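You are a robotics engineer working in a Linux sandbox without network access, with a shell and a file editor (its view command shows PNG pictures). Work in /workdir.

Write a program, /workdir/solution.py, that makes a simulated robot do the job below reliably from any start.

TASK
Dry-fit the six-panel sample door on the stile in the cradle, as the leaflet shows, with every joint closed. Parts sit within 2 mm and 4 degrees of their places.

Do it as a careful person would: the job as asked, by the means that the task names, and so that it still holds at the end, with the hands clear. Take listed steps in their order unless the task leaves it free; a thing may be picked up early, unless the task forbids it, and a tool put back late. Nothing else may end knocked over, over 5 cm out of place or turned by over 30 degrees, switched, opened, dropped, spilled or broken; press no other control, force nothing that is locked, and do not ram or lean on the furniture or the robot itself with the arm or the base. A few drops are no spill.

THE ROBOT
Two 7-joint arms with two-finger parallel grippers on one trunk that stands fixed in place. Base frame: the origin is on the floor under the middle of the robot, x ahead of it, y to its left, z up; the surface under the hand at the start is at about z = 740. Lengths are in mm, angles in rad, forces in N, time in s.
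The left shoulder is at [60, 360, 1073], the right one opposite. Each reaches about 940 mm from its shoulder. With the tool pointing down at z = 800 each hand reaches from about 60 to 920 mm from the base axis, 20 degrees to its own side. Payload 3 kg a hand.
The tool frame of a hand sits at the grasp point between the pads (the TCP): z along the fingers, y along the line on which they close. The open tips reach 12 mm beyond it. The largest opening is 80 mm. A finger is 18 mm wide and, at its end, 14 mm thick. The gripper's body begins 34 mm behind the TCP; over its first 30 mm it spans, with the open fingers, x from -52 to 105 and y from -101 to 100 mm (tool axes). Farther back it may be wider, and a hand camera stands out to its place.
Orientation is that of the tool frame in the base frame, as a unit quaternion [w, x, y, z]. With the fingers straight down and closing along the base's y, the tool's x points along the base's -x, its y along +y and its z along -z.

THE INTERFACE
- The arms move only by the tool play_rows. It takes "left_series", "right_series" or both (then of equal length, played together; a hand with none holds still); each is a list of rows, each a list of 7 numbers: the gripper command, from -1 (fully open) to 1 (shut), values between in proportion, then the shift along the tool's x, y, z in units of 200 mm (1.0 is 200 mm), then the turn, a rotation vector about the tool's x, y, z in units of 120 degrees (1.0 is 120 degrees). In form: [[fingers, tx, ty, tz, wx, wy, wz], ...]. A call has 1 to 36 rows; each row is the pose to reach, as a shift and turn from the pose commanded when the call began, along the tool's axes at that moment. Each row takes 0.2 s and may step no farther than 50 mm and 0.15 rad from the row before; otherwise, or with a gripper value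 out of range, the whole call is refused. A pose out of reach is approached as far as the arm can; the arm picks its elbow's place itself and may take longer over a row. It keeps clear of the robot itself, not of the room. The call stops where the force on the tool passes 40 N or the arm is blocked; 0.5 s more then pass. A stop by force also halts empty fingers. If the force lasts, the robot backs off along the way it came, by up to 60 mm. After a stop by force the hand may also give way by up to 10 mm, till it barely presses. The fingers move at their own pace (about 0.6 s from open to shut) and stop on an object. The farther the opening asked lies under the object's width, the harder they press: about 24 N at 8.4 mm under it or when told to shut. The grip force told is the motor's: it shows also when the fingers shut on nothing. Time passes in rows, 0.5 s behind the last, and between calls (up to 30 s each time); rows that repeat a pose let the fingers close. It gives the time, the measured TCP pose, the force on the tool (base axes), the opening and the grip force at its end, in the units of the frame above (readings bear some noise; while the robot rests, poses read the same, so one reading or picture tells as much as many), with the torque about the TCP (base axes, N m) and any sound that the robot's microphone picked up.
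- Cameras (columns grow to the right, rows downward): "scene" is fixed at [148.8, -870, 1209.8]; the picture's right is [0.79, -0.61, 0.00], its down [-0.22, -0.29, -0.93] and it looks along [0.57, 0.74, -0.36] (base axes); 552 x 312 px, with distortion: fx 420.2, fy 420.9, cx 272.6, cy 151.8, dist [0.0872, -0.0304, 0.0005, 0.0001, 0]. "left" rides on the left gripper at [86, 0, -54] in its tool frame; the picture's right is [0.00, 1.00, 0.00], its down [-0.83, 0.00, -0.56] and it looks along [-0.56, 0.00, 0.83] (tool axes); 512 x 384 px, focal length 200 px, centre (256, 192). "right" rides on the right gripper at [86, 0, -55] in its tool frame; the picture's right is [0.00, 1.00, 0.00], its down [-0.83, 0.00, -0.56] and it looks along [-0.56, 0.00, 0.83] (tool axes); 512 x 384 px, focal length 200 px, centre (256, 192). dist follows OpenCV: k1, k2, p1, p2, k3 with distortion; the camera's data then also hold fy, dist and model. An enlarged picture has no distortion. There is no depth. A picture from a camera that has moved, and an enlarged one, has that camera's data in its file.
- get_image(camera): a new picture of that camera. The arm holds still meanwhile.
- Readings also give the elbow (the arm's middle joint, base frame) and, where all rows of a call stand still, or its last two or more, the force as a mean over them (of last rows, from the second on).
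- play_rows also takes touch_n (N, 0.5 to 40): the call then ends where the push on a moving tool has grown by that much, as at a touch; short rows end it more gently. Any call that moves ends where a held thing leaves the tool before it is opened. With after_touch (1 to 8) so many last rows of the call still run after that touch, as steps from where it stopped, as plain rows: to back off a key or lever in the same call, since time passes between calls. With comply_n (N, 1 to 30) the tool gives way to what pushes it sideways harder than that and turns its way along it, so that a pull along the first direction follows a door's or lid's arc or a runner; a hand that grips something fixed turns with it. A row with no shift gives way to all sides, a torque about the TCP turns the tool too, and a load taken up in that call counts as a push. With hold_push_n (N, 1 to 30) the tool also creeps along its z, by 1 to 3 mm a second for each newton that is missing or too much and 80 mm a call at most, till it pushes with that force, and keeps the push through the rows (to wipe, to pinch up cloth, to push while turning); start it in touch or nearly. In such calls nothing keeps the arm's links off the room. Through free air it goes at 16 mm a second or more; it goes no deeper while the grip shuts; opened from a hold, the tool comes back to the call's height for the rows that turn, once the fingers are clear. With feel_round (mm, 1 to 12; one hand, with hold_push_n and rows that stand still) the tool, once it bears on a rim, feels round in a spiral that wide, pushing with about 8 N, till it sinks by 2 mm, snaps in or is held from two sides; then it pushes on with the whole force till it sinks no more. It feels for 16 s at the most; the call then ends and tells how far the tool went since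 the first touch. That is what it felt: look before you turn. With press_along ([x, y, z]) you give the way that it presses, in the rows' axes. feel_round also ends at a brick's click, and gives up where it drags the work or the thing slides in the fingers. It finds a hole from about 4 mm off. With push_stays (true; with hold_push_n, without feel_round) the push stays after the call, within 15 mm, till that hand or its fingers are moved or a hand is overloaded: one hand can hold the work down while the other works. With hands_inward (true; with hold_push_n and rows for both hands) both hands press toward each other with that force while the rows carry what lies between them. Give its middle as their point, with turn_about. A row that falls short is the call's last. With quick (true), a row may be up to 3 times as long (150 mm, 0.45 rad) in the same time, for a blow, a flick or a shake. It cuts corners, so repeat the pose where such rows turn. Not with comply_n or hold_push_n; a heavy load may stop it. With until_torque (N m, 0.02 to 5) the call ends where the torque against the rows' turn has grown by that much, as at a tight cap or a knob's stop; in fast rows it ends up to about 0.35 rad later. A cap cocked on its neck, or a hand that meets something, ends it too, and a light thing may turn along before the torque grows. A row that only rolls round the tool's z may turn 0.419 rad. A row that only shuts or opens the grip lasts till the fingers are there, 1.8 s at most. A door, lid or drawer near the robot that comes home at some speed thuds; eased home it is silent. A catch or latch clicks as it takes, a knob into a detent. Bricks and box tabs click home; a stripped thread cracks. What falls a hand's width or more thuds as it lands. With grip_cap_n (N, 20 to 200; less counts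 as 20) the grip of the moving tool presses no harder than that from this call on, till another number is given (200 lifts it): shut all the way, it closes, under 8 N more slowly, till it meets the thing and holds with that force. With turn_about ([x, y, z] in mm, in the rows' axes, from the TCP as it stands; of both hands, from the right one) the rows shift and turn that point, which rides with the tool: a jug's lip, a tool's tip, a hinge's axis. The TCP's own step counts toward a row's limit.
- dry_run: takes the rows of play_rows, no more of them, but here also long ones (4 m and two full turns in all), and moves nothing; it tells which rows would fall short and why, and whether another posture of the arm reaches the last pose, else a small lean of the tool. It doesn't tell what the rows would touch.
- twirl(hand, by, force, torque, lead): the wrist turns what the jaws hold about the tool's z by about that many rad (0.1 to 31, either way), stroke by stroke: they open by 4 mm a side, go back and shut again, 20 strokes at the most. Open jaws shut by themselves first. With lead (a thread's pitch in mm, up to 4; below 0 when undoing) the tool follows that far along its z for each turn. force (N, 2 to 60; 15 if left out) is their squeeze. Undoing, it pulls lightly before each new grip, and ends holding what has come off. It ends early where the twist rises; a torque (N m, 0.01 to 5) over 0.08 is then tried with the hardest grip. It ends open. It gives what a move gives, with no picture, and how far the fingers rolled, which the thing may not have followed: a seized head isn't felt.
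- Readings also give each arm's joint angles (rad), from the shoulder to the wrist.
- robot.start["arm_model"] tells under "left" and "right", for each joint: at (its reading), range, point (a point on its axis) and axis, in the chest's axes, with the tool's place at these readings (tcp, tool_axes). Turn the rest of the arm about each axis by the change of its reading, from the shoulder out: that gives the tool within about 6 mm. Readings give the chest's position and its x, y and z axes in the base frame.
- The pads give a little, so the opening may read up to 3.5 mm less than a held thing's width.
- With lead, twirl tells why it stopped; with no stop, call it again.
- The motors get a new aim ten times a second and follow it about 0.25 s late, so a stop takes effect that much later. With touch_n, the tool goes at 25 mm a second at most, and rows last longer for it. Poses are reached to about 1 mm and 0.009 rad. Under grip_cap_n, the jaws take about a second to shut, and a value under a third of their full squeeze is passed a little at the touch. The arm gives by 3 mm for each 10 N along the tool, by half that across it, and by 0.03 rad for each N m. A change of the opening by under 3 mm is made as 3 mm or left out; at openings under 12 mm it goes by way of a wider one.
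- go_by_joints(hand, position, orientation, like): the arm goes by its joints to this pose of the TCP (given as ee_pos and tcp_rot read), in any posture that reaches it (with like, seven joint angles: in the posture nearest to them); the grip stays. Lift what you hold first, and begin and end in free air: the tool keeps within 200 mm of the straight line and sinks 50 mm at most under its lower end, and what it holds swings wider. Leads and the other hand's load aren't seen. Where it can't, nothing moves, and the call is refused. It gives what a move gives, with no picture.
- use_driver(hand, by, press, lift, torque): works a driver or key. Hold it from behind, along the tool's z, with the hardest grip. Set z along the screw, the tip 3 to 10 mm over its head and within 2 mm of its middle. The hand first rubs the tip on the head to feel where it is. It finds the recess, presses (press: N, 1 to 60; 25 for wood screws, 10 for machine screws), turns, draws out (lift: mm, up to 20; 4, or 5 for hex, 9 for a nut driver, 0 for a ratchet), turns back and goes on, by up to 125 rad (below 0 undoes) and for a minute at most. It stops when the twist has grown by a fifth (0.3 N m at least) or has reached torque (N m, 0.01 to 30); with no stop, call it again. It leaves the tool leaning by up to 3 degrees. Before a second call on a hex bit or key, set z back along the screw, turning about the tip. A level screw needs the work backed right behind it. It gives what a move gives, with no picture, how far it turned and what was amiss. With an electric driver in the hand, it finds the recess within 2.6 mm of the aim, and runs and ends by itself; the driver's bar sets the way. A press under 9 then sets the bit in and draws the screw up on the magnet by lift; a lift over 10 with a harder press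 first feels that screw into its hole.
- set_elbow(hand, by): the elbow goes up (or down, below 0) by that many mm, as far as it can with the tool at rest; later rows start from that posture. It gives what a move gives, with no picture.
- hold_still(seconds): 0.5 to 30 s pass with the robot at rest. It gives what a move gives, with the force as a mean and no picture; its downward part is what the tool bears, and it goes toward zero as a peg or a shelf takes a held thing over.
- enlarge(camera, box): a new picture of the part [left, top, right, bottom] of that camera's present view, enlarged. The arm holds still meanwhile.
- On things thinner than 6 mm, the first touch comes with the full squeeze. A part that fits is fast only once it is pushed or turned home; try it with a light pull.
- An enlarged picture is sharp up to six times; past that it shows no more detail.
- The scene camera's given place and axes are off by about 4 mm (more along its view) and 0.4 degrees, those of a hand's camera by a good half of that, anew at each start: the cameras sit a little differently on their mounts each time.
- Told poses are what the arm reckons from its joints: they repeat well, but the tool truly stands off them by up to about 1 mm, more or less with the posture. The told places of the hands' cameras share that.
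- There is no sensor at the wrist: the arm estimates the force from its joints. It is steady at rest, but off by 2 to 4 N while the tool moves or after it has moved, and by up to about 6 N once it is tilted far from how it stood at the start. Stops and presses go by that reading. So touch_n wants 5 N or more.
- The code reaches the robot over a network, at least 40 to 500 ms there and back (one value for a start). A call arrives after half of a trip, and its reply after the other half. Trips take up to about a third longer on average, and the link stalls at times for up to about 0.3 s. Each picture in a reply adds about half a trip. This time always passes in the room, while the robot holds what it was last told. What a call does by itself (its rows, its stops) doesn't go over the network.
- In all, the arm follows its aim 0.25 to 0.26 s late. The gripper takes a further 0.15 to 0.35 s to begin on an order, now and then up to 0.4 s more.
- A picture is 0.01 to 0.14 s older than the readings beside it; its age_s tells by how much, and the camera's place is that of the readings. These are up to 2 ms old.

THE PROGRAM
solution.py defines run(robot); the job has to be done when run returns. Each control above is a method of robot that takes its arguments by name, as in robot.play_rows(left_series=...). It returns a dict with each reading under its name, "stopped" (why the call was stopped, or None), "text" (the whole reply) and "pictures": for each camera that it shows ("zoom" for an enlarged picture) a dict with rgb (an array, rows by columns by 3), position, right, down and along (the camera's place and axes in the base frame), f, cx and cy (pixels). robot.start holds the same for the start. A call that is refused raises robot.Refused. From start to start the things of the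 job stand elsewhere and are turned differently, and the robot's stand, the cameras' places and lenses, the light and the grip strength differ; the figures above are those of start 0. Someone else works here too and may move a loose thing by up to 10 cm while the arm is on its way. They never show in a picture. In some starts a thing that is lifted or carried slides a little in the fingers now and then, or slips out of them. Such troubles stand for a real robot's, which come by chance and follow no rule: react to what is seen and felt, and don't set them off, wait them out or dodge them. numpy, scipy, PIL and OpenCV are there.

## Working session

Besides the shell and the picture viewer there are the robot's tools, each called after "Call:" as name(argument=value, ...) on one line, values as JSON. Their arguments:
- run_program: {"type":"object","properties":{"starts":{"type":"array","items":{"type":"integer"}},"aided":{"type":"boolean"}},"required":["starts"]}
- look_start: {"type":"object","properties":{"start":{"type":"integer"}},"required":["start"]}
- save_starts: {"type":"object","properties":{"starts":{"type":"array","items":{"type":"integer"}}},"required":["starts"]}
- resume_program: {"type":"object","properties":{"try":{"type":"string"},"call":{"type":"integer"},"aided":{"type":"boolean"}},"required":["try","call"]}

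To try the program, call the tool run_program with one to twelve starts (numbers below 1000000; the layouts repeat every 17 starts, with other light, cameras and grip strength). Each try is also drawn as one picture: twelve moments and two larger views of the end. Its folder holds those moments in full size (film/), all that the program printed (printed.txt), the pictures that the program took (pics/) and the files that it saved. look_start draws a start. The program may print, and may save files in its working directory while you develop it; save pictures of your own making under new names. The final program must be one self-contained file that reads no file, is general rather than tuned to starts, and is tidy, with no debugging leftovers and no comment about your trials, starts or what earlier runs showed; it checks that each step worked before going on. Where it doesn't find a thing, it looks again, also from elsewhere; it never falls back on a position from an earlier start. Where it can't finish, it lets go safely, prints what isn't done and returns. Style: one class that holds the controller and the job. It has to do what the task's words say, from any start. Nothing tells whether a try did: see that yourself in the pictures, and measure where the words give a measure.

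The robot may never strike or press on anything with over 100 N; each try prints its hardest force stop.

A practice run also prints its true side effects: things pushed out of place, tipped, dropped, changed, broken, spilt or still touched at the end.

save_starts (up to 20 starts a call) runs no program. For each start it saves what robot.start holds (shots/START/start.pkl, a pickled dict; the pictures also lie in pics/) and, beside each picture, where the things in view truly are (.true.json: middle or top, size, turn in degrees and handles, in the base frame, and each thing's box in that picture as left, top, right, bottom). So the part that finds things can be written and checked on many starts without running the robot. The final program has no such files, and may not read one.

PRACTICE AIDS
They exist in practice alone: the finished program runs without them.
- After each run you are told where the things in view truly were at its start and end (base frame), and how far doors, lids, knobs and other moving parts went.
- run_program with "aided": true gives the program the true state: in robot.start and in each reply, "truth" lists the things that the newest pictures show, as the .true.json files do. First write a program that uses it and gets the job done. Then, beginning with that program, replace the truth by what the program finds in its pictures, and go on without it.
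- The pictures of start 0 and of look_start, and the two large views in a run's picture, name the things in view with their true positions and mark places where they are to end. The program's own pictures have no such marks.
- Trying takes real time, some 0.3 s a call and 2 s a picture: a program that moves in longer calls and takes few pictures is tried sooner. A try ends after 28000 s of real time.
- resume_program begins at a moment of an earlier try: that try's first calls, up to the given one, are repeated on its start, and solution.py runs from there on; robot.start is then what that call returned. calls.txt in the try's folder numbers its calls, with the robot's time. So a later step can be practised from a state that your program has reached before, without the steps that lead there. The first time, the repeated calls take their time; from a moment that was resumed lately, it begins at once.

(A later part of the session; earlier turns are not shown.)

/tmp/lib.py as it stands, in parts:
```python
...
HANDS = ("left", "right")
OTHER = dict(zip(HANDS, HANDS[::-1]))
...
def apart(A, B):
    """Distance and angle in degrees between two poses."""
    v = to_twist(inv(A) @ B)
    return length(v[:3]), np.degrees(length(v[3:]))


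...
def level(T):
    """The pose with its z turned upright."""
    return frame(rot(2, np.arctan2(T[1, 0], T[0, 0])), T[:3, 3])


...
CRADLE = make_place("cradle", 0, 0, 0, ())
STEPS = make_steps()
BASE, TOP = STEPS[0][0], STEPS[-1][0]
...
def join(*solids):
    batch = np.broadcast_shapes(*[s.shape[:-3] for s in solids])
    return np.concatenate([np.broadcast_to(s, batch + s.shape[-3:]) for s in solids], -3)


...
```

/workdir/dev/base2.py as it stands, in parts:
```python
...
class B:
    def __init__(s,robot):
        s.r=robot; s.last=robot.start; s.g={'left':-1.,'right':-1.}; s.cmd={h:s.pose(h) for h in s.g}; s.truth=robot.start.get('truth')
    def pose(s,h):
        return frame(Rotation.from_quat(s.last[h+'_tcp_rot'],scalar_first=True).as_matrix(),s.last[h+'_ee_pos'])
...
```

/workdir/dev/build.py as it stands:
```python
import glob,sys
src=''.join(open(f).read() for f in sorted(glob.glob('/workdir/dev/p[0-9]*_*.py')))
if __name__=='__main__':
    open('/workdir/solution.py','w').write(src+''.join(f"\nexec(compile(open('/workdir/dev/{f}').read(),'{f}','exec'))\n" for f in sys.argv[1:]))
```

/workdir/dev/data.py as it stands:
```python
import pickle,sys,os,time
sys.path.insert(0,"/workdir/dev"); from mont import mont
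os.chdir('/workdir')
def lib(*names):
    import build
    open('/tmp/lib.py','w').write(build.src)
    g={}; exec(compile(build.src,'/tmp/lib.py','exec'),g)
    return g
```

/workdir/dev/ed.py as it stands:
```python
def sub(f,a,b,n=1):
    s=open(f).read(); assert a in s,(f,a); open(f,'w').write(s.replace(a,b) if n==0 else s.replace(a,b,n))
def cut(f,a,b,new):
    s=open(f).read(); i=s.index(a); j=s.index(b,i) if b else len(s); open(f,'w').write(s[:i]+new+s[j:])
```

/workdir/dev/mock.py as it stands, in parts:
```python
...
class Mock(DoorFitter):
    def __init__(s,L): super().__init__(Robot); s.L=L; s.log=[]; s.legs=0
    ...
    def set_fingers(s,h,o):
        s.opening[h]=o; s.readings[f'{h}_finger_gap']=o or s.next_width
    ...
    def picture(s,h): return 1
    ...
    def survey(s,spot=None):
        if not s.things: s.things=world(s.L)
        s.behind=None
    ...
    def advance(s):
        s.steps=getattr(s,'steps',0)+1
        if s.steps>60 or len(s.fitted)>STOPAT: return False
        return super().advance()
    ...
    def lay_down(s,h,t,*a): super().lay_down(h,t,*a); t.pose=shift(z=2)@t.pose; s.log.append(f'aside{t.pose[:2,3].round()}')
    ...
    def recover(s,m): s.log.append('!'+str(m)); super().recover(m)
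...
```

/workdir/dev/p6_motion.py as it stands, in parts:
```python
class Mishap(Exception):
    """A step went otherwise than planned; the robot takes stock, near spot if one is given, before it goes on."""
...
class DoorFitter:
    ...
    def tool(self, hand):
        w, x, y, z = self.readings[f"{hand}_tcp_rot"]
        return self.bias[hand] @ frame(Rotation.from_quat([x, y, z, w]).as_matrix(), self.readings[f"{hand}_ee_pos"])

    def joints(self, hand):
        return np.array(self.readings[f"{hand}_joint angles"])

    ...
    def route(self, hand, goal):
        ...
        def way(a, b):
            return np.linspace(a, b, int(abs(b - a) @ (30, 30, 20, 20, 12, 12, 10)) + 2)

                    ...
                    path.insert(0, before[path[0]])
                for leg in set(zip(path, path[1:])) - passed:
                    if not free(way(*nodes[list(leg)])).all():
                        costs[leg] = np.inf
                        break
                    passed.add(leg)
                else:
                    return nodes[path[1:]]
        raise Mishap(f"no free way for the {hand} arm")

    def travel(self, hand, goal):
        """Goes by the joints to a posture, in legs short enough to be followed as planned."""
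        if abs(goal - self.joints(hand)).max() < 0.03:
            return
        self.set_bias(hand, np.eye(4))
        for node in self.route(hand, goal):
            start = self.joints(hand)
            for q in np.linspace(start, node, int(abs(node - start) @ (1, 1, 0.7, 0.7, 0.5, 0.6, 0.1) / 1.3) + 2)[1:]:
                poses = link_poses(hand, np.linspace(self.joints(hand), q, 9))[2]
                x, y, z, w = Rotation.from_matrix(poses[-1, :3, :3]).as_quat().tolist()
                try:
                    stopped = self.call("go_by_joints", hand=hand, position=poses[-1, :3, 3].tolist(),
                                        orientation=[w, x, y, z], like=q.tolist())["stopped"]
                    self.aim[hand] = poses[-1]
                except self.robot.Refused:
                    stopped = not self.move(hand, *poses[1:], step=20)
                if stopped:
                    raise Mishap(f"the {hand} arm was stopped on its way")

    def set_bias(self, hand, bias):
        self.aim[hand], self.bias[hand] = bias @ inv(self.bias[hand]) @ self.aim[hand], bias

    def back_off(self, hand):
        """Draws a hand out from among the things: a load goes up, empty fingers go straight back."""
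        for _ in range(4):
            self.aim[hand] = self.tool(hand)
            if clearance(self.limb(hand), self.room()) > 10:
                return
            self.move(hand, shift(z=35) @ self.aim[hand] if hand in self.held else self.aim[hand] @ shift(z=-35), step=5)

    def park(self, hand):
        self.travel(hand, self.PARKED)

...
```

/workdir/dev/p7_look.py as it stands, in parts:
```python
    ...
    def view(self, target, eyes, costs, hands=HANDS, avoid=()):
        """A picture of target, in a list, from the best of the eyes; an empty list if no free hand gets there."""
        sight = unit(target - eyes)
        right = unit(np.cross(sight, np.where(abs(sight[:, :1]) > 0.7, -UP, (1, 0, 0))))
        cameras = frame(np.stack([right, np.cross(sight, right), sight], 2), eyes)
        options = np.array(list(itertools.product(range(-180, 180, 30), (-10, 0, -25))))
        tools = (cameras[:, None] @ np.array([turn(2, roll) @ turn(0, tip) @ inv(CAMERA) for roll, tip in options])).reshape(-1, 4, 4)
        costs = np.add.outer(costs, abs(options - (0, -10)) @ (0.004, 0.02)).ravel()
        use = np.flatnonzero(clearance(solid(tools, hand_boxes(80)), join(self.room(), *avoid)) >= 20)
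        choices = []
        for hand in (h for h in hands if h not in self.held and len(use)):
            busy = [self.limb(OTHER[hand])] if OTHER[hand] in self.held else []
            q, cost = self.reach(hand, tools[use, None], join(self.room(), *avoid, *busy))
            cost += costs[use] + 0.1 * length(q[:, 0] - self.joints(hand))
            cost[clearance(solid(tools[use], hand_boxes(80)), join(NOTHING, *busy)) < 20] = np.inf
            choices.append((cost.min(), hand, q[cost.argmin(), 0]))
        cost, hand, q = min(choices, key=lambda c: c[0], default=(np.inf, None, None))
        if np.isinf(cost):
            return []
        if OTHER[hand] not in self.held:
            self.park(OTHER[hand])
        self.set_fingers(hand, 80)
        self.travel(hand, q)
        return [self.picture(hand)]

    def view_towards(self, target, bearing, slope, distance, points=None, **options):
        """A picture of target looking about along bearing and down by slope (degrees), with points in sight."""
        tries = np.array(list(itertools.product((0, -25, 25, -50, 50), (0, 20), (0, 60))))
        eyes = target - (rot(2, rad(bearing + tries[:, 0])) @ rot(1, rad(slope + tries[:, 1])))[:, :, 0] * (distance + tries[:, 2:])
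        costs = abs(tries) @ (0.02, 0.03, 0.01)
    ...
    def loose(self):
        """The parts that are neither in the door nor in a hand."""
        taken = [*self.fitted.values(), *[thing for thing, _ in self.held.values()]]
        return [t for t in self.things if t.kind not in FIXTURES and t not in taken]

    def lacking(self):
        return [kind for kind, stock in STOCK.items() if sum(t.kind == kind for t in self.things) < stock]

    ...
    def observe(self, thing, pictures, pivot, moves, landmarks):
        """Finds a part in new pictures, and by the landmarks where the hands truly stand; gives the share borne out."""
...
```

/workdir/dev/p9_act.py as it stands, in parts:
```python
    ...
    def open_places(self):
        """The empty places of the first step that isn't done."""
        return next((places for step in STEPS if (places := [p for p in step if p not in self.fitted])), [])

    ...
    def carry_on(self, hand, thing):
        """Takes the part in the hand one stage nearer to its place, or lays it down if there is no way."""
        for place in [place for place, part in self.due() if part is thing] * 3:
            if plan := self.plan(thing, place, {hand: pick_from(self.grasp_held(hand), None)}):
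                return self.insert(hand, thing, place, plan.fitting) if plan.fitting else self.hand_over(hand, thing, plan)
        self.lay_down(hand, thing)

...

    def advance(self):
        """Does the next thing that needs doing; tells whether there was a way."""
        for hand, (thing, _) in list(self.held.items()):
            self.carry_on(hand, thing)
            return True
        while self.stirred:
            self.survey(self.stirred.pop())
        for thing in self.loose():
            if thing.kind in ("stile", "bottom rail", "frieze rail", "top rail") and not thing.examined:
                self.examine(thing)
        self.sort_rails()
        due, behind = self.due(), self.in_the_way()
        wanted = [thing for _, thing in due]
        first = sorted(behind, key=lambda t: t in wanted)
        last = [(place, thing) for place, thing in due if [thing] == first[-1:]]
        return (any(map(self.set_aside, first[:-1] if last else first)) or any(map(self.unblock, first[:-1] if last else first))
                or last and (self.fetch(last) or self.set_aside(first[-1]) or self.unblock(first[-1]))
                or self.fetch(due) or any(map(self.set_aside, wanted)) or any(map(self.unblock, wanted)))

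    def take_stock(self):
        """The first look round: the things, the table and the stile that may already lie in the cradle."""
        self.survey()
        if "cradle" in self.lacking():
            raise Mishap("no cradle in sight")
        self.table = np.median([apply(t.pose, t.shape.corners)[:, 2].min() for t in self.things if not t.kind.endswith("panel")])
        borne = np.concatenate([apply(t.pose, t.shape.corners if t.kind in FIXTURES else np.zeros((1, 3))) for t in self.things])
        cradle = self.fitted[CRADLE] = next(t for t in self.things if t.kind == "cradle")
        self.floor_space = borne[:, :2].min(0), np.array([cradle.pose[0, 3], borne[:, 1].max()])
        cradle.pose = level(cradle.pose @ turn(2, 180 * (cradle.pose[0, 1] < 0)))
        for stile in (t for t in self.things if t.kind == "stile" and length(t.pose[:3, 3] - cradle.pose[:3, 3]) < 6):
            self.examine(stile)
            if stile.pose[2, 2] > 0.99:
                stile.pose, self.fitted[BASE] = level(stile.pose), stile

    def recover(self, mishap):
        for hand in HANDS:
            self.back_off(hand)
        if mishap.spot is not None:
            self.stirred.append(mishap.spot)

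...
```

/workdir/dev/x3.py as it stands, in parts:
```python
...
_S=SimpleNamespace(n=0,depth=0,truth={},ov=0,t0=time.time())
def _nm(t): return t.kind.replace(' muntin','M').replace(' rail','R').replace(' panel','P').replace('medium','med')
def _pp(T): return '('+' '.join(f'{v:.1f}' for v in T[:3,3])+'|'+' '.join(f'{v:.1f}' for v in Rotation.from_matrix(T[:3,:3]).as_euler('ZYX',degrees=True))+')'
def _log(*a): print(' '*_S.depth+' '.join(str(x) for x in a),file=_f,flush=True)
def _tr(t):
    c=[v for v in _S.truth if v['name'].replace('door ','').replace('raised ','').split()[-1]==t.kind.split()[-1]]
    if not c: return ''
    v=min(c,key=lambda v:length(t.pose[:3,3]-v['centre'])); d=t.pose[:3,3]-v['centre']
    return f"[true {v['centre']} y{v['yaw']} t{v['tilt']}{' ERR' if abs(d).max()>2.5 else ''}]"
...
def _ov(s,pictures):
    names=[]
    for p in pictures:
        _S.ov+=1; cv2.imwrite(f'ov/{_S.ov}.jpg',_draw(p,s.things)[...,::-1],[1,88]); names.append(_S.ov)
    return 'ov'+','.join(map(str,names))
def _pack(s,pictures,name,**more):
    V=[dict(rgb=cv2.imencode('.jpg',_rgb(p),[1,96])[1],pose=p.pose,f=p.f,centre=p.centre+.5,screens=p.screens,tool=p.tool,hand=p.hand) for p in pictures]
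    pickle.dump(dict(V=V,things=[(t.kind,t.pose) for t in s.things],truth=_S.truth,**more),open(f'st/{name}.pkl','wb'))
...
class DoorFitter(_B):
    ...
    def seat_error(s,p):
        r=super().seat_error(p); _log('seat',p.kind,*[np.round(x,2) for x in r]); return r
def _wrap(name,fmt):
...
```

```bash
cd /workdir; cat dev/x3.py dev/mock.py dev/runmock.sh dev/util.py dev/top.py
```

```text
import os,pickle,time,traceback,sys
np.set_printoptions(precision=2,suppress=True,linewidth=170)
_f=open('log.txt','w'); os.makedirs('ov',exist_ok=True); os.makedirs('st',exist_ok=True)
_S=SimpleNamespace(n=0,depth=0,truth={},ov=0,t0=time.time())
def _nm(t): return t.kind.replace(' muntin','M').replace(' rail','R').replace(' panel','P').replace('medium','med')
def _pp(T): return '('+' '.join(f'{v:.1f}' for v in T[:3,3])+'|'+' '.join(f'{v:.1f}' for v in Rotation.from_matrix(T[:3,:3]).as_euler('ZYX',degrees=True))+')'
def _log(*a): print(' '*_S.depth+' '.join(str(x) for x in a),file=_f,flush=True)
def _tr(t):
    c=[v for v in _S.truth if v['name'].replace('door ','').replace('raised ','').split()[-1]==t.kind.split()[-1]]
    if not c: return ''
    v=min(c,key=lambda v:length(t.pose[:3,3]-v['centre'])); d=t.pose[:3,3]-v['centre']
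    return f"[true {v['centre']} y{v['yaw']} t{v['tilt']}{' ERR' if abs(d).max()>2.5 else ''}]"
def _rgb(p): return np.clip(np.exp(p.tone/TONES)-40,0,255).astype(np.uint8)
def _draw(p,things):
    im=_rgb(p)
    for t in things:
        i=seen_samples(p,t,things)
        if not len(i): continue
        s,o,scale,_=edge_offsets(p,t,i,.7); ok=(s>.015)&(abs(o)<np.maximum(1,.7*scale))
        d=t.shape.along[i]*t.shape.span[i,None]*.2
        a=project(p,apply(t.pose,t.shape.at[i]-d))[0]; b=project(p,apply(t.pose,t.shape.at[i]+d))[0]
        for x,y,k in zip(a,b,ok): cv2.line(im,tuple((x*16).clip(-1e6,1e6).astype(int).tolist()),tuple((y*16).clip(-1e6,1e6).astype(int).tolist()),(0,90,255) if k else (255,0,0),1,cv2.LINE_AA,4)
    return im
def _ov(s,pictures):
    names=[]
    for p in pictures:
        _S.ov+=1; cv2.imwrite(f'ov/{_S.ov}.jpg',_draw(p,s.things)[...,::-1],[1,88]); names.append(_S.ov)
    return 'ov'+','.join(map(str,names))
def _pack(s,pictures,name,**more):
    V=[dict(rgb=cv2.imencode('.jpg',_rgb(p),[1,96])[1],pose=p.pose,f=p.f,centre=p.centre+.5,screens=p.screens,tool=p.tool,hand=p.hand) for p in pictures]
    pickle.dump(dict(V=V,things=[(t.kind,t.pose) for t in s.things],truth=_S.truth,**more),open(f'st/{name}.pkl','wb'))
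_B=DoorFitter
def _state(s):
    P=[CRADLE]+[p for st in STEPS for p in st]; ix=lambda t:s.things.index(t)
    def enc(v):
        if isinstance(v,Record) and v in s.things: return ('T',ix(v))
        if isinstance(v,Record) and v in P: return ('P',P.index(v))
        if isinstance(v,dict): return ('D',[(enc(a),enc(b)) for a,b in v.items()])
        if isinstance(v,(list,tuple,set)): return ('L',type(v),[enc(a) for a in v])
        if isinstance(v,Record): return ('R',{a:enc(b) for a,b in vars(v).items() if a!='shape'})
        return ('V',v)
    return dict(things=[{k:v for k,v in vars(t).items() if k!='shape'} for t in s.things],rest={k:enc(v) for k,v in vars(s).items() if k not in('robot','readings','things')})
def _restore(s,d):
    P=[CRADLE]+[p for st in STEPS for p in st]
    s.things=[make_thing(t['kind'],t['pose']) for t in d['things']]
    for a,b in zip(s.things,d['things']): vars(a).update(b)
    def dec(v):
        if v[0]=='T': return s.things[v[1]]
        if v[0]=='P': return P[v[1]]
        if v[0]=='D': return {dec(a):dec(b) for a,b in v[1]}
        if v[0]=='L': return v[1](dec(a) for a in v[2])
        if v[0]=='R': return Record(**{a:dec(b) for a,b in v[1].items()})
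        return v[1]
    vars(s).update({k:dec(v) for k,v in d['rest'].items()})
class DoorFitter(_B):
    def call(s,name,**a):
        _S.n+=1
        try: r=super().call(name,**a)
        except s.robot.Refused as e: _log('REFUSED',name,str(e)[:300]); raise
        if r.get('truth') and name=='get_image': _S.truth=r['truth']
        h='left' if 'left_series' in a else 'right' if 'right_series' in a else a.get('hand')
        if r.get('stopped') or 'touch_n' in a or 'hold_push_n' in a:
            _log(f'#{_S.n}',name,h,{k:v for k,v in a.items() if k in('touch_n','hold_push_n','comply_n')},'F',r.get(f'{h}_ft_force'),s.tool(h)[:3,3].round(1),'STOP '+str(r['stopped'])[:110] if r.get('stopped') else '')
        if name=='go_by_joints' and abs(s.joints(h)-a['like']).max()>.3: _log('posture off',(s.joints(h)-a['like']).round(2))
        for l in r.get('text','').split('\n'):
            if any(w in l.lower() for w in('sound','heard','thud')): _log('SOUND',l[:200])
        return r
    def observe(s,pictures,free):
        b=[t.pose for t in free]; c=[p.pose for p in pictures]
        if os.path.exists('/workdir/dev/PACK'): _pack(s,pictures,f'o{_S.ov+1}',free=[s.things.index(t) for t in free])
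        super().observe(pictures,free)
        _log('see',_nm(free[0]),_pp(free[0].pose),_tr(free[0]),'d',' '.join('%.1f/%.1f'%apart(x,t.pose) for x,t in zip(b,free)),'cam',' '.join('%.1f'%apart(x,p.pose)[0] for x,p in zip(c,pictures)),'sh%.2f'%evidence(free[0],s.things,pictures)[1],_ov(s,pictures))
    def track(s,t,pictures,*a,**k):
        b=t.pose
        try: r=super().track(t,pictures,*a,**k)
        except Mishap: _log('LOST',_nm(t),_pp(t.pose),_tr(t),_ov(s,pictures)); _pack(s,pictures,f'lost{_S.ov}',free=[s.things.index(t)] if t in s.things else []); raise
        if np.greater(apart(b,t.pose),2.5).any(): _log('moved %.1f mm %.1f deg'%apart(b,t.pose))
        return r
    def survey(s,*a,**k):
        _log('survey',a); super().survey(*a,**k)
        _log('lacking',s.lacking(),' '.join(_nm(t)+str(t.pose[:3,3].round().astype(int)) for t in s.things))
    def take_stock(s):
        if s.robot.start['time_s']>1:
            import glob
            for f in sorted(glob.glob(f"/workdir/runs/*_start*/st/at_*_{s.robot.start['time_s']:.1f}.pkl"))[::-1]:
                d=pickle.load(open(f,'rb'))
                if abs(d['q']-np.r_[s.joints('left'),s.joints('right')]).max()<.01:
                    _restore(s,d); _S.n=d['n']; _log('restored',f); return
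            raise SystemExit('no state')
        super().take_stock()
    def advance(s):
        pickle.dump(dict(_state(s),n=_S.n,q=np.r_[s.joints('left'),s.joints('right')]),open(f"st/at_{_S.n}_{s.readings['time_s']:.1f}.pkl",'wb'))
        _log(f"== call {_S.n} t={s.readings['time_s']:.0f} real={time.time()-_S.t0:.0f} fitted={len(s.fitted)-1}")
        if os.path.exists('/workdir/dev/STOP') or os.path.exists('STOP'): raise SystemExit('stopped by hand')
        return super().advance()
    def recover(s,m,*a): _log('MISHAP',m); return super().recover(m,*a)
    def seat_error(s,p):
        r=super().seat_error(p); _log('seat',p.kind,*[np.round(x,2) for x in r]); return r
def _wrap(name,fmt):
    if not hasattr(DoorFitter,name): return
    f=getattr(DoorFitter,name)
    def g(s,*a,**k):
        try: _log(name.upper(),fmt(s,*a,**k))
        except Exception as e: _log(name.upper(),'?')
        _S.depth+=1
        try: return f(s,*a,**k)
        finally: _S.depth-=1
    setattr(DoorFitter,name,g)
def _gd(g,pose): return f"ax{abs(g.tool[:3,1]).argmax()} at{(g.tool[:3,3]+PAD*g.tool[:3,2]).round()} z{(pose@g.tool)[:3,2].round(1)} c{g.cost:.1f}"
_wrap('pick_up',lambda s,h,t,g:f"{h} {_nm(t)} {_gd(g,t.pose)} lean{apart(g.meet,g.tool)[1]:.0f}")
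_wrap('hand_over',lambda s,h,t,p:f"{h} {_nm(t)} {_gd(p.taker,np.eye(4))}")
_wrap('insert',lambda s,h,t,p,f:f"{h} {_nm(t)} {_gd(f,f.pose)} rel{f.pose[2,3]-s.seat(p)[2,3]:.0f}")
_wrap('lay_aside',lambda s,h,t,*a:f"{h} {_nm(t)}")
_wrap('drag',lambda s,t,*a:f"{_nm(t)}")
_wrap('examine',lambda s,t:f"{_nm(t)}")
_wrap('press',lambda s,t,*a:f"{_nm(t)} {np.round(a,2)}")
_wrap('let_go',lambda s,h,*a:f"{h} gap{s.gap(h):.1f} grip{s.readings[h+'_grasp_force']:.0f} F{s.readings[h+'_ft_force']}")
def run(robot):
    try: DoorFitter(robot).run()
    except SystemExit as e: _log(e)
    except Exception: _log(traceback.format_exc()); raise
    _log('END real',round(time.time()-_S.t0),'cpu',round(time.process_time()))
from util import *
def world(L):
    T=truthof(L); W=[make_thing(k,P) for k,P in pickle.load(open(f'data/W{L}.pkl','rb'))]
    out=[t for t in fromtruth(T) if t.kind!='cradle']
    for w in W:
        if w.kind=='cradle':
            w.pose=frame(rot(2,-np.pi/2),np.r_[(w.pose[:2,3]/10).round()*10,768]); out.append(w)
        elif w.kind=='leaflet': out.append(w)
        elif sum(t.kind==w.kind for t in out)<STOCK[w.kind] and not any(length(t.pose[:3,3]-w.pose[:3,3])<8 and t.kind==w.kind for t in out):
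            t=min(T,key=lambda t:length(w.pose[:3,3]-t['centre']))
            if length(w.pose[:3,3]-t['centre'])<5: w.pose[:3,3]=t['centre']
            out.append(w)
    if not any(t.kind=='leaflet' for t in out): out.append(make_thing('leaflet',shift(1040,-420,876)@turn(2,-90)))
    return out
class R0:
    start={}
    for h in HANDS:
        q=DoorFitter.PARKED; T=link_poses(h,q)[2]; x,y,z,w=Rotation.from_matrix(T[:3,:3]).as_quat()
        start.update({f'{h}_tcp_rot':[w,x,y,z],f'{h}_ee_pos':T[:3,3],f'{h}_joint angles':q,f'{h}_finger_gap':80})
def gd(g,pose): return f"ax{abs(g.tool[:3,1]).argmax()} at{(g.tool[:3,3]+PAD*g.tool[:3,2]).round()} z{(pose@g.tool)[:3,2].round(1)}"

class Robot(R0):
    class Refused(Exception): pass
class Mock(DoorFitter):
    def __init__(s,L): super().__init__(Robot); s.L=L; s.log=[]; s.legs=0
    def put(s,h,q):
        T=link_poses(h,q)[2]; x,y,z,w=Rotation.from_matrix(T[:3,:3]).as_quat()
        s.readings.update({f'{h}_tcp_rot':[w,x,y,z],f'{h}_ee_pos':T[:3,3],f'{h}_joint angles':q})
        for hand,(t,g) in s.held.items(): t.pose=s.tool(hand)@g
    def force(s,h,T):
        x,y,z,w=Rotation.from_matrix(T[:3,:3]).as_quat(); s.readings.update({f'{h}_tcp_rot':[w,x,y,z],f'{h}_ee_pos':T[:3,3]})
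        for hand,(t,g) in s.held.items(): t.pose=s.tool(hand)@g
    def call(s,name,**a):
        if name=='go_by_joints': s.put(a['hand'],np.array(a['like'])); s.legs+=1
        return {'stopped':None}
    def move(s,h,*poses,**k):
        for T in poses:
            q,c=postures(h,T); d=np.where(np.isfinite(c),length(q-s.joints(h)),np.inf)
            if np.isinf(d.min()): s.log.append('!unreach'); s.put(h,s.joints(h)); s.aim[h]=T; s.force(h,T); continue
            s.put(h,q[d.argmin()]); s.aim[h]=T
        return True
    def set_fingers(s,h,o):
        s.opening[h]=o; s.readings[f'{h}_finger_gap']=o or s.next_width
    next_width=0
    def close_on(s,h,t,g): s.next_width=g.width; super().close_on(h,t,g); s.next_width=0
    def picture(s,h): return 1
    def track(s,*a,**k): pass
    def check_hold(s,h): return True
    def examine(s,t): t.examined=True
    def sort_rails(s): pass
    def survey(s,spot=None):
        if not s.things: s.things=world(s.L)
        s.behind=None
    def seat_home(s,place,t,h=0):
        t.pose=s.seat(place); v=s.joint_views(t,t.pose[:3,3]); s.log.append(f'h{h:.0f}'+('' if v else '!noview'))
        if PRESS:
            n=s.legs; s.press(t,0,3)
            if n==s.legs: s.log.append('!nopress')
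        s.fitted[place]=t
    def advance(s):
        s.steps=getattr(s,'steps',0)+1
        if s.steps>60 or len(s.fitted)>STOPAT: return False
        return super().advance()
    def nm(s,t): return t.kind.replace(' muntin','M').replace(' rail','R').replace(' panel','P').replace('medium','med')
    def pick_up(s,h,t,g): s.log.append(f"| {s.nm(t)} {h[0]}{abs(g.tool[:3,1]).argmax()}c{g.cost:.0f}"+(f" lean{apart(g.meet,g.tool)[1]:.0f}" if apart(g.meet,g.tool)[1]>1 else '')); super().pick_up(h,t,g)
    def hand_over(s,*a): s.log.append('pass'); super().hand_over(*a)
    def lay_down(s,h,t,*a): super().lay_down(h,t,*a); t.pose=shift(z=2)@t.pose; s.log.append(f'aside{t.pose[:2,3].round()}')
    def drag(s,t,h,q,tips,c): s.log.append(f'| drag {s.nm(t)} {c[1][:2].round()}{c[-1][:2].round()}'); super().drag(t,h,q,tips,c); t.pose[:3,:3]=Rotation.align_vectors([UP],[t.pose[:3,:3]@t.pose[2,:3].round()])[0].as_matrix()@t.pose[:3,:3]; t.pose[2,3]+=740-apply(t.pose,t.shape.corners)[:,2].min()
    def insert(s,h,t,p,f): s.log.append(f'in{abs(f.tool[:3,1]).argmax()}'); super().insert(h,t,p,f)
    def recover(s,m): s.log.append('!'+str(m)); super().recover(m)
STOPAT=int(os.environ.get('STOPAT',99))
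PRESS=False
if __name__=='__main__':
    PRESS=len(sys.argv)>2
    for L in map(int,sys.argv[1].split(',')):
        t=time.time(); m=Mock(L)
        try: m.run()
        except Exception as e: import traceback; traceback.print_exc(limit=-2)
        print(f'L{L} {time.time()-t:.0f}s legs{m.legs} left={[p.kind for p in m.open_places()]}',' '.join(m.log)[:900],flush=True)
export OMP_NUM_THREADS=1; cd /workdir/dev
(timeout 560 python3 mock.py $1 $3 > /tmp/a.txt 2>&1 &  timeout 560 python3 mock.py $2 $3 > /tmp/b.txt 2>&1; wait); cat /tmp/a.txt /tmp/b.txt | sed "s/left=\['medium panel', 'long panel', 'short panel'\]/ok/; s/ h-2//g; s/\. */ /g" | cut -c1-${W:-600} | head -50
from data import *
G=lib(); globals().update(G)
def stitch(wide,tiles):
    out=np.zeros((768,1024,3),np.float32)
    for t,(u,v) in zip(tiles,((0,0),(256,0),(0,192),(256,192))):
        a=cv2.resize(t['rgb'],(256,192),interpolation=cv2.INTER_AREA).astype(np.float32).reshape(-1,3); b=wide['rgb'][v:v+192,u:u+256].reshape(-1,3).astype(np.float32)
        ok=(a.max(1)<240)&(b.max(1)<240)
        out[2*v:2*v+384,2*u:2*u+512]=t['rgb']*(b[ok].sum(0)/a[ok].sum(0))
    return out
def campose(w): return frame(Rotation.from_matrix(np.stack([w['right'],w['down'],w['along']],1)).as_matrix(),w['position'])
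def load(f):
    P=[];T={}
    for v in pickle.load(open(f,'rb')):
        w=v['pics'][0]; C=campose(v['pics'][2])
        hb=hand_boxes(80)
        p=make_picture(stitch(w,v['pics'][1:5]),C,v['pics'][1]['f'],(512,384),[(v['tool'],hb[:7])]); p.hand=v['hand']; p.tool=v['tool']; p.told=C; p.raw=v; p.drift=max(apart(C,campose(x))[0] for x in v['pics'][1:])
        P.append(p)
        for t in v['truth']: T[t['name'],tuple(t['centre'])]=t
    return P,list(T.values())
def rgbof(p): return np.clip(np.exp(p.tone/TONES)-40,0,255).astype(np.uint8)
def draw(p,things,sc=1,colors=None):
    im=rgbof(p)
    if sc!=1: im=cv2.resize(im,None,fx=sc,fy=sc,interpolation=cv2.INTER_CUBIC)
    for t in things:
        i=seen_samples(p,t,things)
        if not len(i): continue
        s,o,scale,_=edge_offsets(p,t,i,.7); ok=(s>.015)&(abs(o)<np.maximum(1,.7*scale))
        d=t.shape.along[i]*t.shape.span[i,None]*.25
        a=(project(p,apply(t.pose,t.shape.at[i]-d))[0]+.5)*sc-.5; b=(project(p,apply(t.pose,t.shape.at[i]+d))[0]+.5)*sc-.5
        for x,y,k in zip(a,b,ok): cv2.line(im,tuple((x*16).astype(int).tolist()),tuple((y*16).astype(int).tolist()),(0,90,255) if k else (255,0,0),1,cv2.LINE_AA,4)
    return im
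def kindof(n): return n.replace('door ','').replace('raised ','')
def fromtruth(T):
    out=[]
    for t in T:
        if t['tilt'] in (0,180) and 'door rail' not in t['name'] and t['name']!='leaflet':
            out.append(make_thing(kindof(t['name']),shift(*t['centre'])@turn(2,t['yaw'])@turn(0,t['tilt'])))
            if t['name']=='door stile' and t['centre'][2]==768: out.append(make_thing('cradle',out[-1].pose))
    return out
def pp(T): return ' '.join(f'{v:7.2f}' for v in np.r_[T[:3,3],Rotation.from_matrix(T[:3,:3]).as_euler('ZYX',degrees=True)])

def edges_report(thing,things,P,reach=1.2,minoff=.12,fold=(1,1,0)):
    sh=thing.shape; H=np.zeros((len(sh.at),3,3)); g=np.zeros((len(sh.at),3)); n=np.zeros(len(sh.at))
    for p in P:
        i=seen_samples(p,thing,things)
        if not len(i): continue
        s,o,sc,pull=edge_offsets(p,thing,i,reach); w=np.clip(s/.05-.2,0,1)/(1+(o/sc/reach)**2); pl=pull@thing.pose[:3,:3]
        H[i]+=pl[:,:,None]*pl[:,None]*w[:,None,None]; g[i]+=pl*(w*o)[:,None]; n[i]+=w
    sg=np.where((sh.at<0)&np.array(fold,bool),-1,1); at=sh.at*sg; al=abs(sh.along); foot=(at-al*(at*al).sum(1)[:,None]).round(1)
    H=H*sg[:,:,None]*sg[:,None]; g=g*sg
    key=np.c_[al.round(1),foot]; u,iv=np.unique(key,axis=0,return_inverse=True)
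    for k in range(len(u)):
        m=iv.ravel()==k
        if n[m].sum()<12: continue
        d=np.linalg.solve(H[m].sum(0)+np.eye(3)*5,g[m].sum(0))
        if length(d)>minoff: print('  ',thing.kind,'xyz'[u[k,:3].argmax()],u[k,3:],'->',d.round(2),int(n[m].sum()))
np.set_printoptions(precision=2,suppress=True,linewidth=160)
def unpack(V):
    P=[]
    for v in V:
        p=make_picture(cv2.imdecode(v['rgb'],1),v['pose'],v['f'],v['centre'],v['screens']); p.tool=v['tool']; p.hand=v.get('hand','right' if len(P)<6 else 'left'); P.append(p)
    return P
def loadS(L): return unpack(pickle.load(open(f'data/S{L}.pkl','rb')))
def truthof(L): return pickle.load(open('data/truth.pkl','rb'))[L]
from mock import *
def topview(things,extra=(),sc=0.42):
    im=np.full((int(640*sc),int(1560*sc),3),255,np.uint8)
    def px(p): return np.c_[(900-p[:,1])*sc,(1160-p[:,0])*sc].astype(np.int32)
    for x in (527,600,700,800,900,1000): cv2.line(im,(0,int((1160-x)*sc)),(im.shape[1],int((1160-x)*sc)),(220,220,220))
    for t in sorted(things,key=lambda t:(t.kind not in FIXTURES,t.pose[2,3])):
        c={'pale':(225,190,110),'red':(200,60,40),'brown':(110,80,50),'white':(170,170,200)}[t.shape.colour]
        if t.kind.endswith('muntin'): c=(60,170,60)
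        if t.kind.endswith('rail'): c=(70,120,230)
        for b in t.shape.boxes:
            h=cv2.convexHull(px(apply(t.pose,block(*b.T)))); cv2.fillPoly(im,[h],c); cv2.polylines(im,[h],True,(0,0,0))
    return im
if __name__=='__main__':
    ims=[]
    for L in map(int,sys.argv[1].split(',')):
        im=topview(world(L)); cv2.putText(im,f'L{L}',(5,20),0,.7,(0,0,0),2); ims.append(im)
    while len(ims)%3: ims.append(ims[0]*0)
    cv2.imwrite('pics/a.png',np.vstack([np.hstack(ims[i:i+3]) for i in range(0,len(ims),3)])[...,::-1])
```

```bash
cd /workdir/dev; cat > /tmp/e.py <<'EOF'
from ed import *
cut('x3.py',"    def observe(s,pictures,free):","    def survey(s,*a,**k):",'''    def observe(s,t,pictures,pivot,moves,landmarks):
        b=t.pose; c=[p.pose for p in pictures]; t0=time.process_time()
        if os.path.exists('/workdir/dev/PACK'): _pack(s,pictures,f'o{_S.ov+1}',free=[s.things.index(t)],pivot=pivot,moves=moves,landmarks=[s.things.index(x) for x in landmarks],fitted=[s.things.index(x) for x in s.fitted.values()],held={h:s.things.index(x) for h,(x,_) in s.held.items()},tools={h:s.tool(h) for h in HANDS})
        r=super().observe(t,pictures,pivot,moves,landmarks)
        _log('see',_nm(t),_pp(t.pose),_tr(t),'d','%.1f/%.1f'%apart(b,t.pose),'cam',' '.join('%.1f'%apart(x,p.pose)[0] for x,p in zip(c,pictures)),'sh%.2f'%r,_ov(s,pictures),'%.0fs'%(time.process_time()-t0))
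        return r
''')
cut('x3.py',"    def seat_error(s,p):","def _wrap(","")
sub('x3.py',"_wrap('lay_aside',","_wrap('seat_home',lambda s,p,t,h:f\"{_nm(t)} from {h:.1f}\")\n_wrap('close_on',lambda s,h,t,g:f\"{h} {_nm(t)}\")\n_wrap('lay_down',")
sub('x3.py',"_wrap('drag',lambda s,t,*a:f\"{_nm(t)}\")","_wrap('drag',lambda s,t,h,q,tips,w:f\"{h} {_nm(t)} {w[1][:2].round()}{w[2][:2].round()} z{tips[:3,2].round(1)}\")")
sub('x3.py',"_log('REFUSED',name,str(e)[:300])","_log(f'#{_S.n} REFUSED',name,str(e)[:300],a.get('hand'),np.round(a.get('like',0),2),'other',s.tool(OTHER[a.get('hand','left')])[:3,3].round())")
sub('x3.py',"    def take_stock(s):\n        if s.robot.start['time_s']>1:","    def __init__(s,robot):\n        super().__init__(robot)\n        if s.robot.start['time_s']>1:")
sub('x3.py',"            raise SystemExit('no state')\n        super().take_stock()\n","            raise SystemExit('no state')\n")
cut('x3.py',"    def recover(s,m,*a)","def _wrap(","    def note(s,m,*a): _log('MISHAP',m); return super().note(m,*a)\n")

cut('p9_act.py',"    def advance(self):","        for thing in self.loose():\n            if thing.kind in (\"stile\"",'''    def advance(self):
        """Does the next thing that needs doing; tells whether there was a way."""
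        for hand in HANDS:
            self.back_off(hand)
        if CRADLE not in self.fitted:
            return self.take_stock()
        for hand, (thing, _) in list(self.held.items()):
            self.carry_on(hand, thing)
            return True
        while self.stirred:
            self.survey(self.stirred.pop())
''')
cut('p9_act.py',"    def recover(self, mishap):","\n\ndef run(robot):",'''    def note(self, mishap):
        print(f"Trouble: {mishap}.")
        if mishap.spot is not None:
            self.stirred.append(mishap.spot)

    def finish(self):
        """Lays down what is still held, clears the hands and says what isn't done."""
        for hand in HANDS * 2:
            try:
                self.back_off(hand)
                if hand in self.held:
                    self.lay_down(hand, self.held[hand][0])
                self.park(hand)
            except Mishap as mishap:
                self.note(mishap)
        undone = [place.kind for step in STEPS for place in step if place not in self.fitted]
        print(f"Not fitted: {', '.join(undone)}." if undone else "The door is fitted.")

    def run(self):
        mishaps = 0
        for _ in range(150):
            try:
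                if mishaps > 12 or not self.open_places() or not self.advance():
                    break
            except Mishap as mishap:
                self.note(mishap)
                mishaps += 1
        self.finish()
''')
sub('p9_act.py',"                stile.pose, self.fitted[BASE] = level(stile.pose), stile\n","                stile.pose, self.fitted[BASE] = level(stile.pose), stile\n        return True\n")
sub('p9_act.py','''        if "cradle" in self.lacking():
            raise Mishap("no cradle in sight")''','''        if "cradle" in self.lacking():
            return False''')
sub('p7_look.py','''        self.set_fingers(hand, 80)
        self.travel(hand, q)
        return [self.picture(hand)]''','''        self.set_fingers(hand, 80)
        return [self.picture(hand)] if self.travel(hand, q, needed=False) else []''')
sub('p6_motion.py','''        raise Mishap(f"no free way for the {hand} arm")

    def travel(self, hand, goal):
        """Goes by the joints to a posture, in legs short enough to be followed as planned."""
        if abs(goal - self.joints(hand)).max() < 0.03:
            return
        self.set_bias(hand, np.eye(4))
        for node in self.route(hand, goal):''','''        return []

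    def travel(self, hand, goal, needed=True):
        """Goes by the joints to a posture, in legs short enough to be followed as planned; tells whether there was a way."""
        if abs(goal - self.joints(hand)).max() < 0.03:
            return True
        self.set_bias(hand, np.eye(4))
        route = self.route(hand, goal)
        if needed and not len(route):
            raise Mishap(f"no free way for the {hand} arm")
        for node in route:''')
sub('p6_motion.py','''                    raise Mishap(f"the {hand} arm was stopped on its way")
''','''                    raise Mishap(f"the {hand} arm was stopped on its way")
        return len(route) > 0
''')
sub('mock.py',"    def recover(s,m): s.log.append('!'+str(m)); super().recover(m)","    def note(s,m): s.log.append('!'+str(m)); s.stirred+=[m.spot] if m.spot is not None else []\n    def finish(s): pass")
EOF
python3 /tmp/e.py; python3 build.py x3.py; cat data.py | head -20; STOPAT=99 W=900 bash runmock.sh 8 5
```

```text
import pickle,sys,os,time
sys.path.insert(0,"/workdir/dev"); from mont import mont
os.chdir('/workdir')
def lib(*names):
    import build
    open('/tmp/lib.py','w').write(build.src)
    g={}; exec(compile(build.src,'/tmp/lib.py','exec'),g)
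    return g
L8 12s legs282 left=[] | topR l0c1 in0 | stile r1c1 aside[700 159 ] | friezeR l0c1 in0 | lockR l0c1 in0 | bottomR l0c1 in0 | medP l1c1 in1 h72 | longP l1c1 in1 h90 | shortP r1c1 in1 h107 | medM l1c1 in1 h42 | longM l1c1 in1 h28 | shortM l1c1 in1 h62 | medP r1c1 pass in1 | longP r1c1 pass in1 h16 | shortP r1c1 in1 h29 | stile l1c1 in1
L5 23s legs295 left=[] | drag stile [ -0 120 ][ -0 120 ] | stile l1c5 lean10 in1 | friezeR l0c1 in0 | topR l0c1 in0 | bottomR l0c2 in0 | stile l1c1 aside[584 290 ] | drag lockR [-30 -60 ][ -60 -120 ] | lockR l0c1 in0 | medP l1c1 in1 h90 | shortP r1c1 in1 h107 | longP l1c1 in1 h107 | medM l1c1 in1 h42 | shortM r1c1 in1 h62 | longM l1c1 in1 h62 | shortP r1c1 in1 h24 | longP r1c1 in1 h29 | medP r1c1 pass in1 | stile l1c1 in1Traceback (most recent call last):
  File "/tmp/e.py", line 1, in <module>
    from ed import *
ModuleNotFoundError: No module named 'ed'
```

```bash
cd /workdir/dev; export PYTHONPATH=/workdir/dev; python3 /tmp/e.py; python3 build.py x3.py; STOPAT=99 W=900 bash runmock.sh 8 5; sed -n 50,110p x3.py | cut -c1-200
```

```text
Traceback (most recent call last):
  File "/workdir/dev/mock py", line 1, in <module>
    from util import *
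  File "/workdir/dev/util py", line 2, in <module>
    G=lib(); globals() update(G)
  File "/workdir/dev/data py", line 7, in lib
    g={}; exec(compile(build src,'/tmp/lib py','exec'),g)
          ~~~~^^^^^^^^^^^^^^^^^^^^^^^^^^^^^^^^^^^^^^^^^^^
  File "/tmp/lib py", line 10, in <module>
    import cv2
ModuleNotFoundError: No module named 'cv2'
Traceback (most recent call last):
  File "/workdir/dev/mock py", line 1, in <module>
    from util import *
  File "/workdir/dev/util py", line 2, in <module>
    G=lib(); globals() update(G)
  File "/workdir/dev/data py", line 7, in lib
    g={}; exec(compile(build src,'/tmp/lib py','exec'),g)
          ~~~~^^^^^^^^^^^^^^^^^^^^^^^^^^^^^^^^^^^^^^^^^^^
  File "/tmp/lib py", line 10, in <module>
    import cv2
ModuleNotFoundError: No module named 'cv2'
        if v[0]=='D': return {dec(a):dec(b) for a,b in v[1]}
        if v[0]=='L': return v[1](dec(a) for a in v[2])
        if v[0]=='R': return Record(**{a:dec(b) for a,b in v[1].items()})
        return v[1]
    vars(s).update({k:dec(v) for k,v in d['rest'].items()})
class DoorFitter(_B):
    def call(s,name,**a):
        _S.n+=1
        try: r=super().call(name,**a)
        except s.robot.Refused as e: _log(f'#{_S.n} REFUSED',name,str(e)[:300],a.get('hand'),np.round(a.get('like',0),2),'other',s.tool(OTHER[a.get('hand','left')])[:3,3].round()); raise
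        if r.get('truth') and name=='get_image': _S.truth=r['truth']
        h='left' if 'left_series' in a else 'right' if 'right_series' in a else a.get('hand')
        if r.get('stopped') or 'touch_n' in a or 'hold_push_n' in a:
            _log(f'#{_S.n}',name,h,{k:v for k,v in a.items() if k in('touch_n','hold_push_n','comply_n')},'F',r.get(f'{h}_ft_force'),s.tool(h)[:3,3].round(1),'STOP '+str(r['stopped'])[:110] if r.get('
        if name=='go_by_joints' and abs(s.joints(h)-a['like']).max()>.3: _log('posture off',(s.joints(h)-a['like']).round(2))
        for l in r.get('text','').split('\n'):
            if any(w in l.lower() for w in('sound','heard','thud')): _log('SOUND',l[:200])
        return r
    def observe(s,t,pictures,pivot,moves,landmarks):
        b=t.pose; c=[p.pose for p in pictures]; t0=time.process_time()
        if os.path.exists('/workdir/dev/PACK'): _pack(s,pictures,f'o{_S.ov+1}',free=[s.things.index(t)],pivot=pivot,moves=moves,landmarks=[s.things.index(x) for x in landmarks],fitted=[s.things.index(
        r=super().observe(t,pictures,pivot,moves,landmarks)
        _log('see',_nm(t),_pp(t.pose),_tr(t),'d','%.1f/%.1f'%apart(b,t.pose),'cam',' '.join('%.1f'%apart(x,p.pose)[0] for x,p in zip(c,pictures)),'sh%.2f'%r,_ov(s,pictures),'%.0fs'%(time.process_time(
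        return r
    def survey(s,*a,**k):
        _log('survey',a); super().survey(*a,**k)
        _log('lacking',s.lacking(),' '.join(_nm(t)+str(t.pose[:3,3].round().astype(int)) for t in s.things))
    def __init__(s,robot):
        super().__init__(robot)
        if s.robot.start['time_s']>1:
            import glob
            for f in sorted(glob.glob(f"/workdir/runs/*_start*/st/at_*_{s.robot.start['time_s']:.1f}.pkl"))[::-1]:
                d=pickle.load(open(f,'rb'))
                if abs(d['q']-np.r_[s.joints('left'),s.joints('right')]).max()<.01:
                    _restore(s,d); _S.n=d['n']; _log('restored',f); return
            raise SystemExit('no state')
    def advance(s):
        pickle.dump(dict(_state(s),n=_S.n,q=np.r_[s.joints('left'),s.joints('right')]),open(f"st/at_{_S.n}_{s.readings['time_s']:.1f}.pkl",'wb'))
        _log(f"== call {_S.n} t={s.readings['time_s']:.0f} real={time.time()-_S.t0:.0f} fitted={len(s.fitted)-1}")
        if os.path.exists('/workdir/dev/STOP') or os.path.exists('STOP'): raise SystemExit('stopped by hand')
        return super().advance()
    def note(s,m,*a): _log('MISHAP',m); return super().note(m,*a)
def _wrap(name,fmt):
    if not hasattr(DoorFitter,name): return
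    f=getattr(DoorFitter,name)
    def g(s,*a,**k):
        try: _log(name.upper(),fmt(s,*a,**k))
        except Exception as e: _log(name.upper(),'?')
        _S.depth+=1
        try: return f(s,*a,**k)
        finally: _S.depth-=1
    setattr(DoorFitter,name,g)
def _gd(g,pose): return f"ax{abs(g.tool[:3,1]).argmax()} at{(g.tool[:3,3]+PAD*g.tool[:3,2]).round()} z{(pose@g.tool)[:3,2].round(1)} c{g.cost:.1f}"
_wrap('pick_up',lambda s,h,t,g:f"{h} {_nm(t)} {_gd(g,t.pose)} lean{apart(g.meet,g.tool)[1]:.0f}")
_wrap('hand_over',lambda s,h,t,p:f"{h} {_nm(t)} {_gd(p.taker,np.eye(4))}")
_wrap('insert',lambda s,h,t,p,f:f"{h} {_nm(t)} {_gd(f,f.pose)} rel{f.pose[2,3]-s.seat(p)[2,3]:.0f}")
_wrap('seat_home',lambda s,p,t,h:f"{_nm(t)} from {h:.1f}")
_wrap('close_on',lambda s,h,t,g:f"{h} {_nm(t)}")
_wrap('lay_down',lambda s,h,t,*a:f"{h} {_nm(t)}")
_wrap('drag',lambda s,t,h,q,tips,w:f"{h} {_nm(t)} {w[1][:2].round()}{w[2][:2].round()} z{tips[:3,2].round(1)}")
_wrap('examine',lambda s,t:f"{_nm(t)}")
```

```bash
cd /workdir/dev; echo $PYTHONPATH; STOPAT=99 W=300 bash runmock.sh 8 5; ls PACK STOP 2>&1
```

```text
L8 12s legs279 left=[] | topR l0c1 in0 | stile r1c1 aside[700 159 ] | friezeR l0c1 in0 | lockR l0c1 in0 | bottomR l0c1 in0 | medP l1c1 in1 h72 | longP l1c1 in1 h90 | shortP r1c1 in1 h107 | medM l1c1 in1 h42 | longM l1c1 in1 h28 | shortM l1c1 in1 h62 | medP r1c1 pass in1 | longP r1c1 pass in1 h16 | s
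L5 22s legs292 left=[] | drag stile [ -0 120 ][ -0 120 ] | stile l1c5 lean10 in1 | friezeR l0c1 in0 | topR l0c1 in0 | bottomR l0c2 in0 | stile l1c1 aside[584 290 ] | drag lockR [-30 -60 ][ -60 -120 ] | lockR l0c1 in0 | medP l1c1 in1 h90 | shortP r1c1 in1 h107 | longP l1c1 in1 h107 | medM l1c1 in1 h4
ls: cannot access 'STOP': No such file or directory
PACK
```

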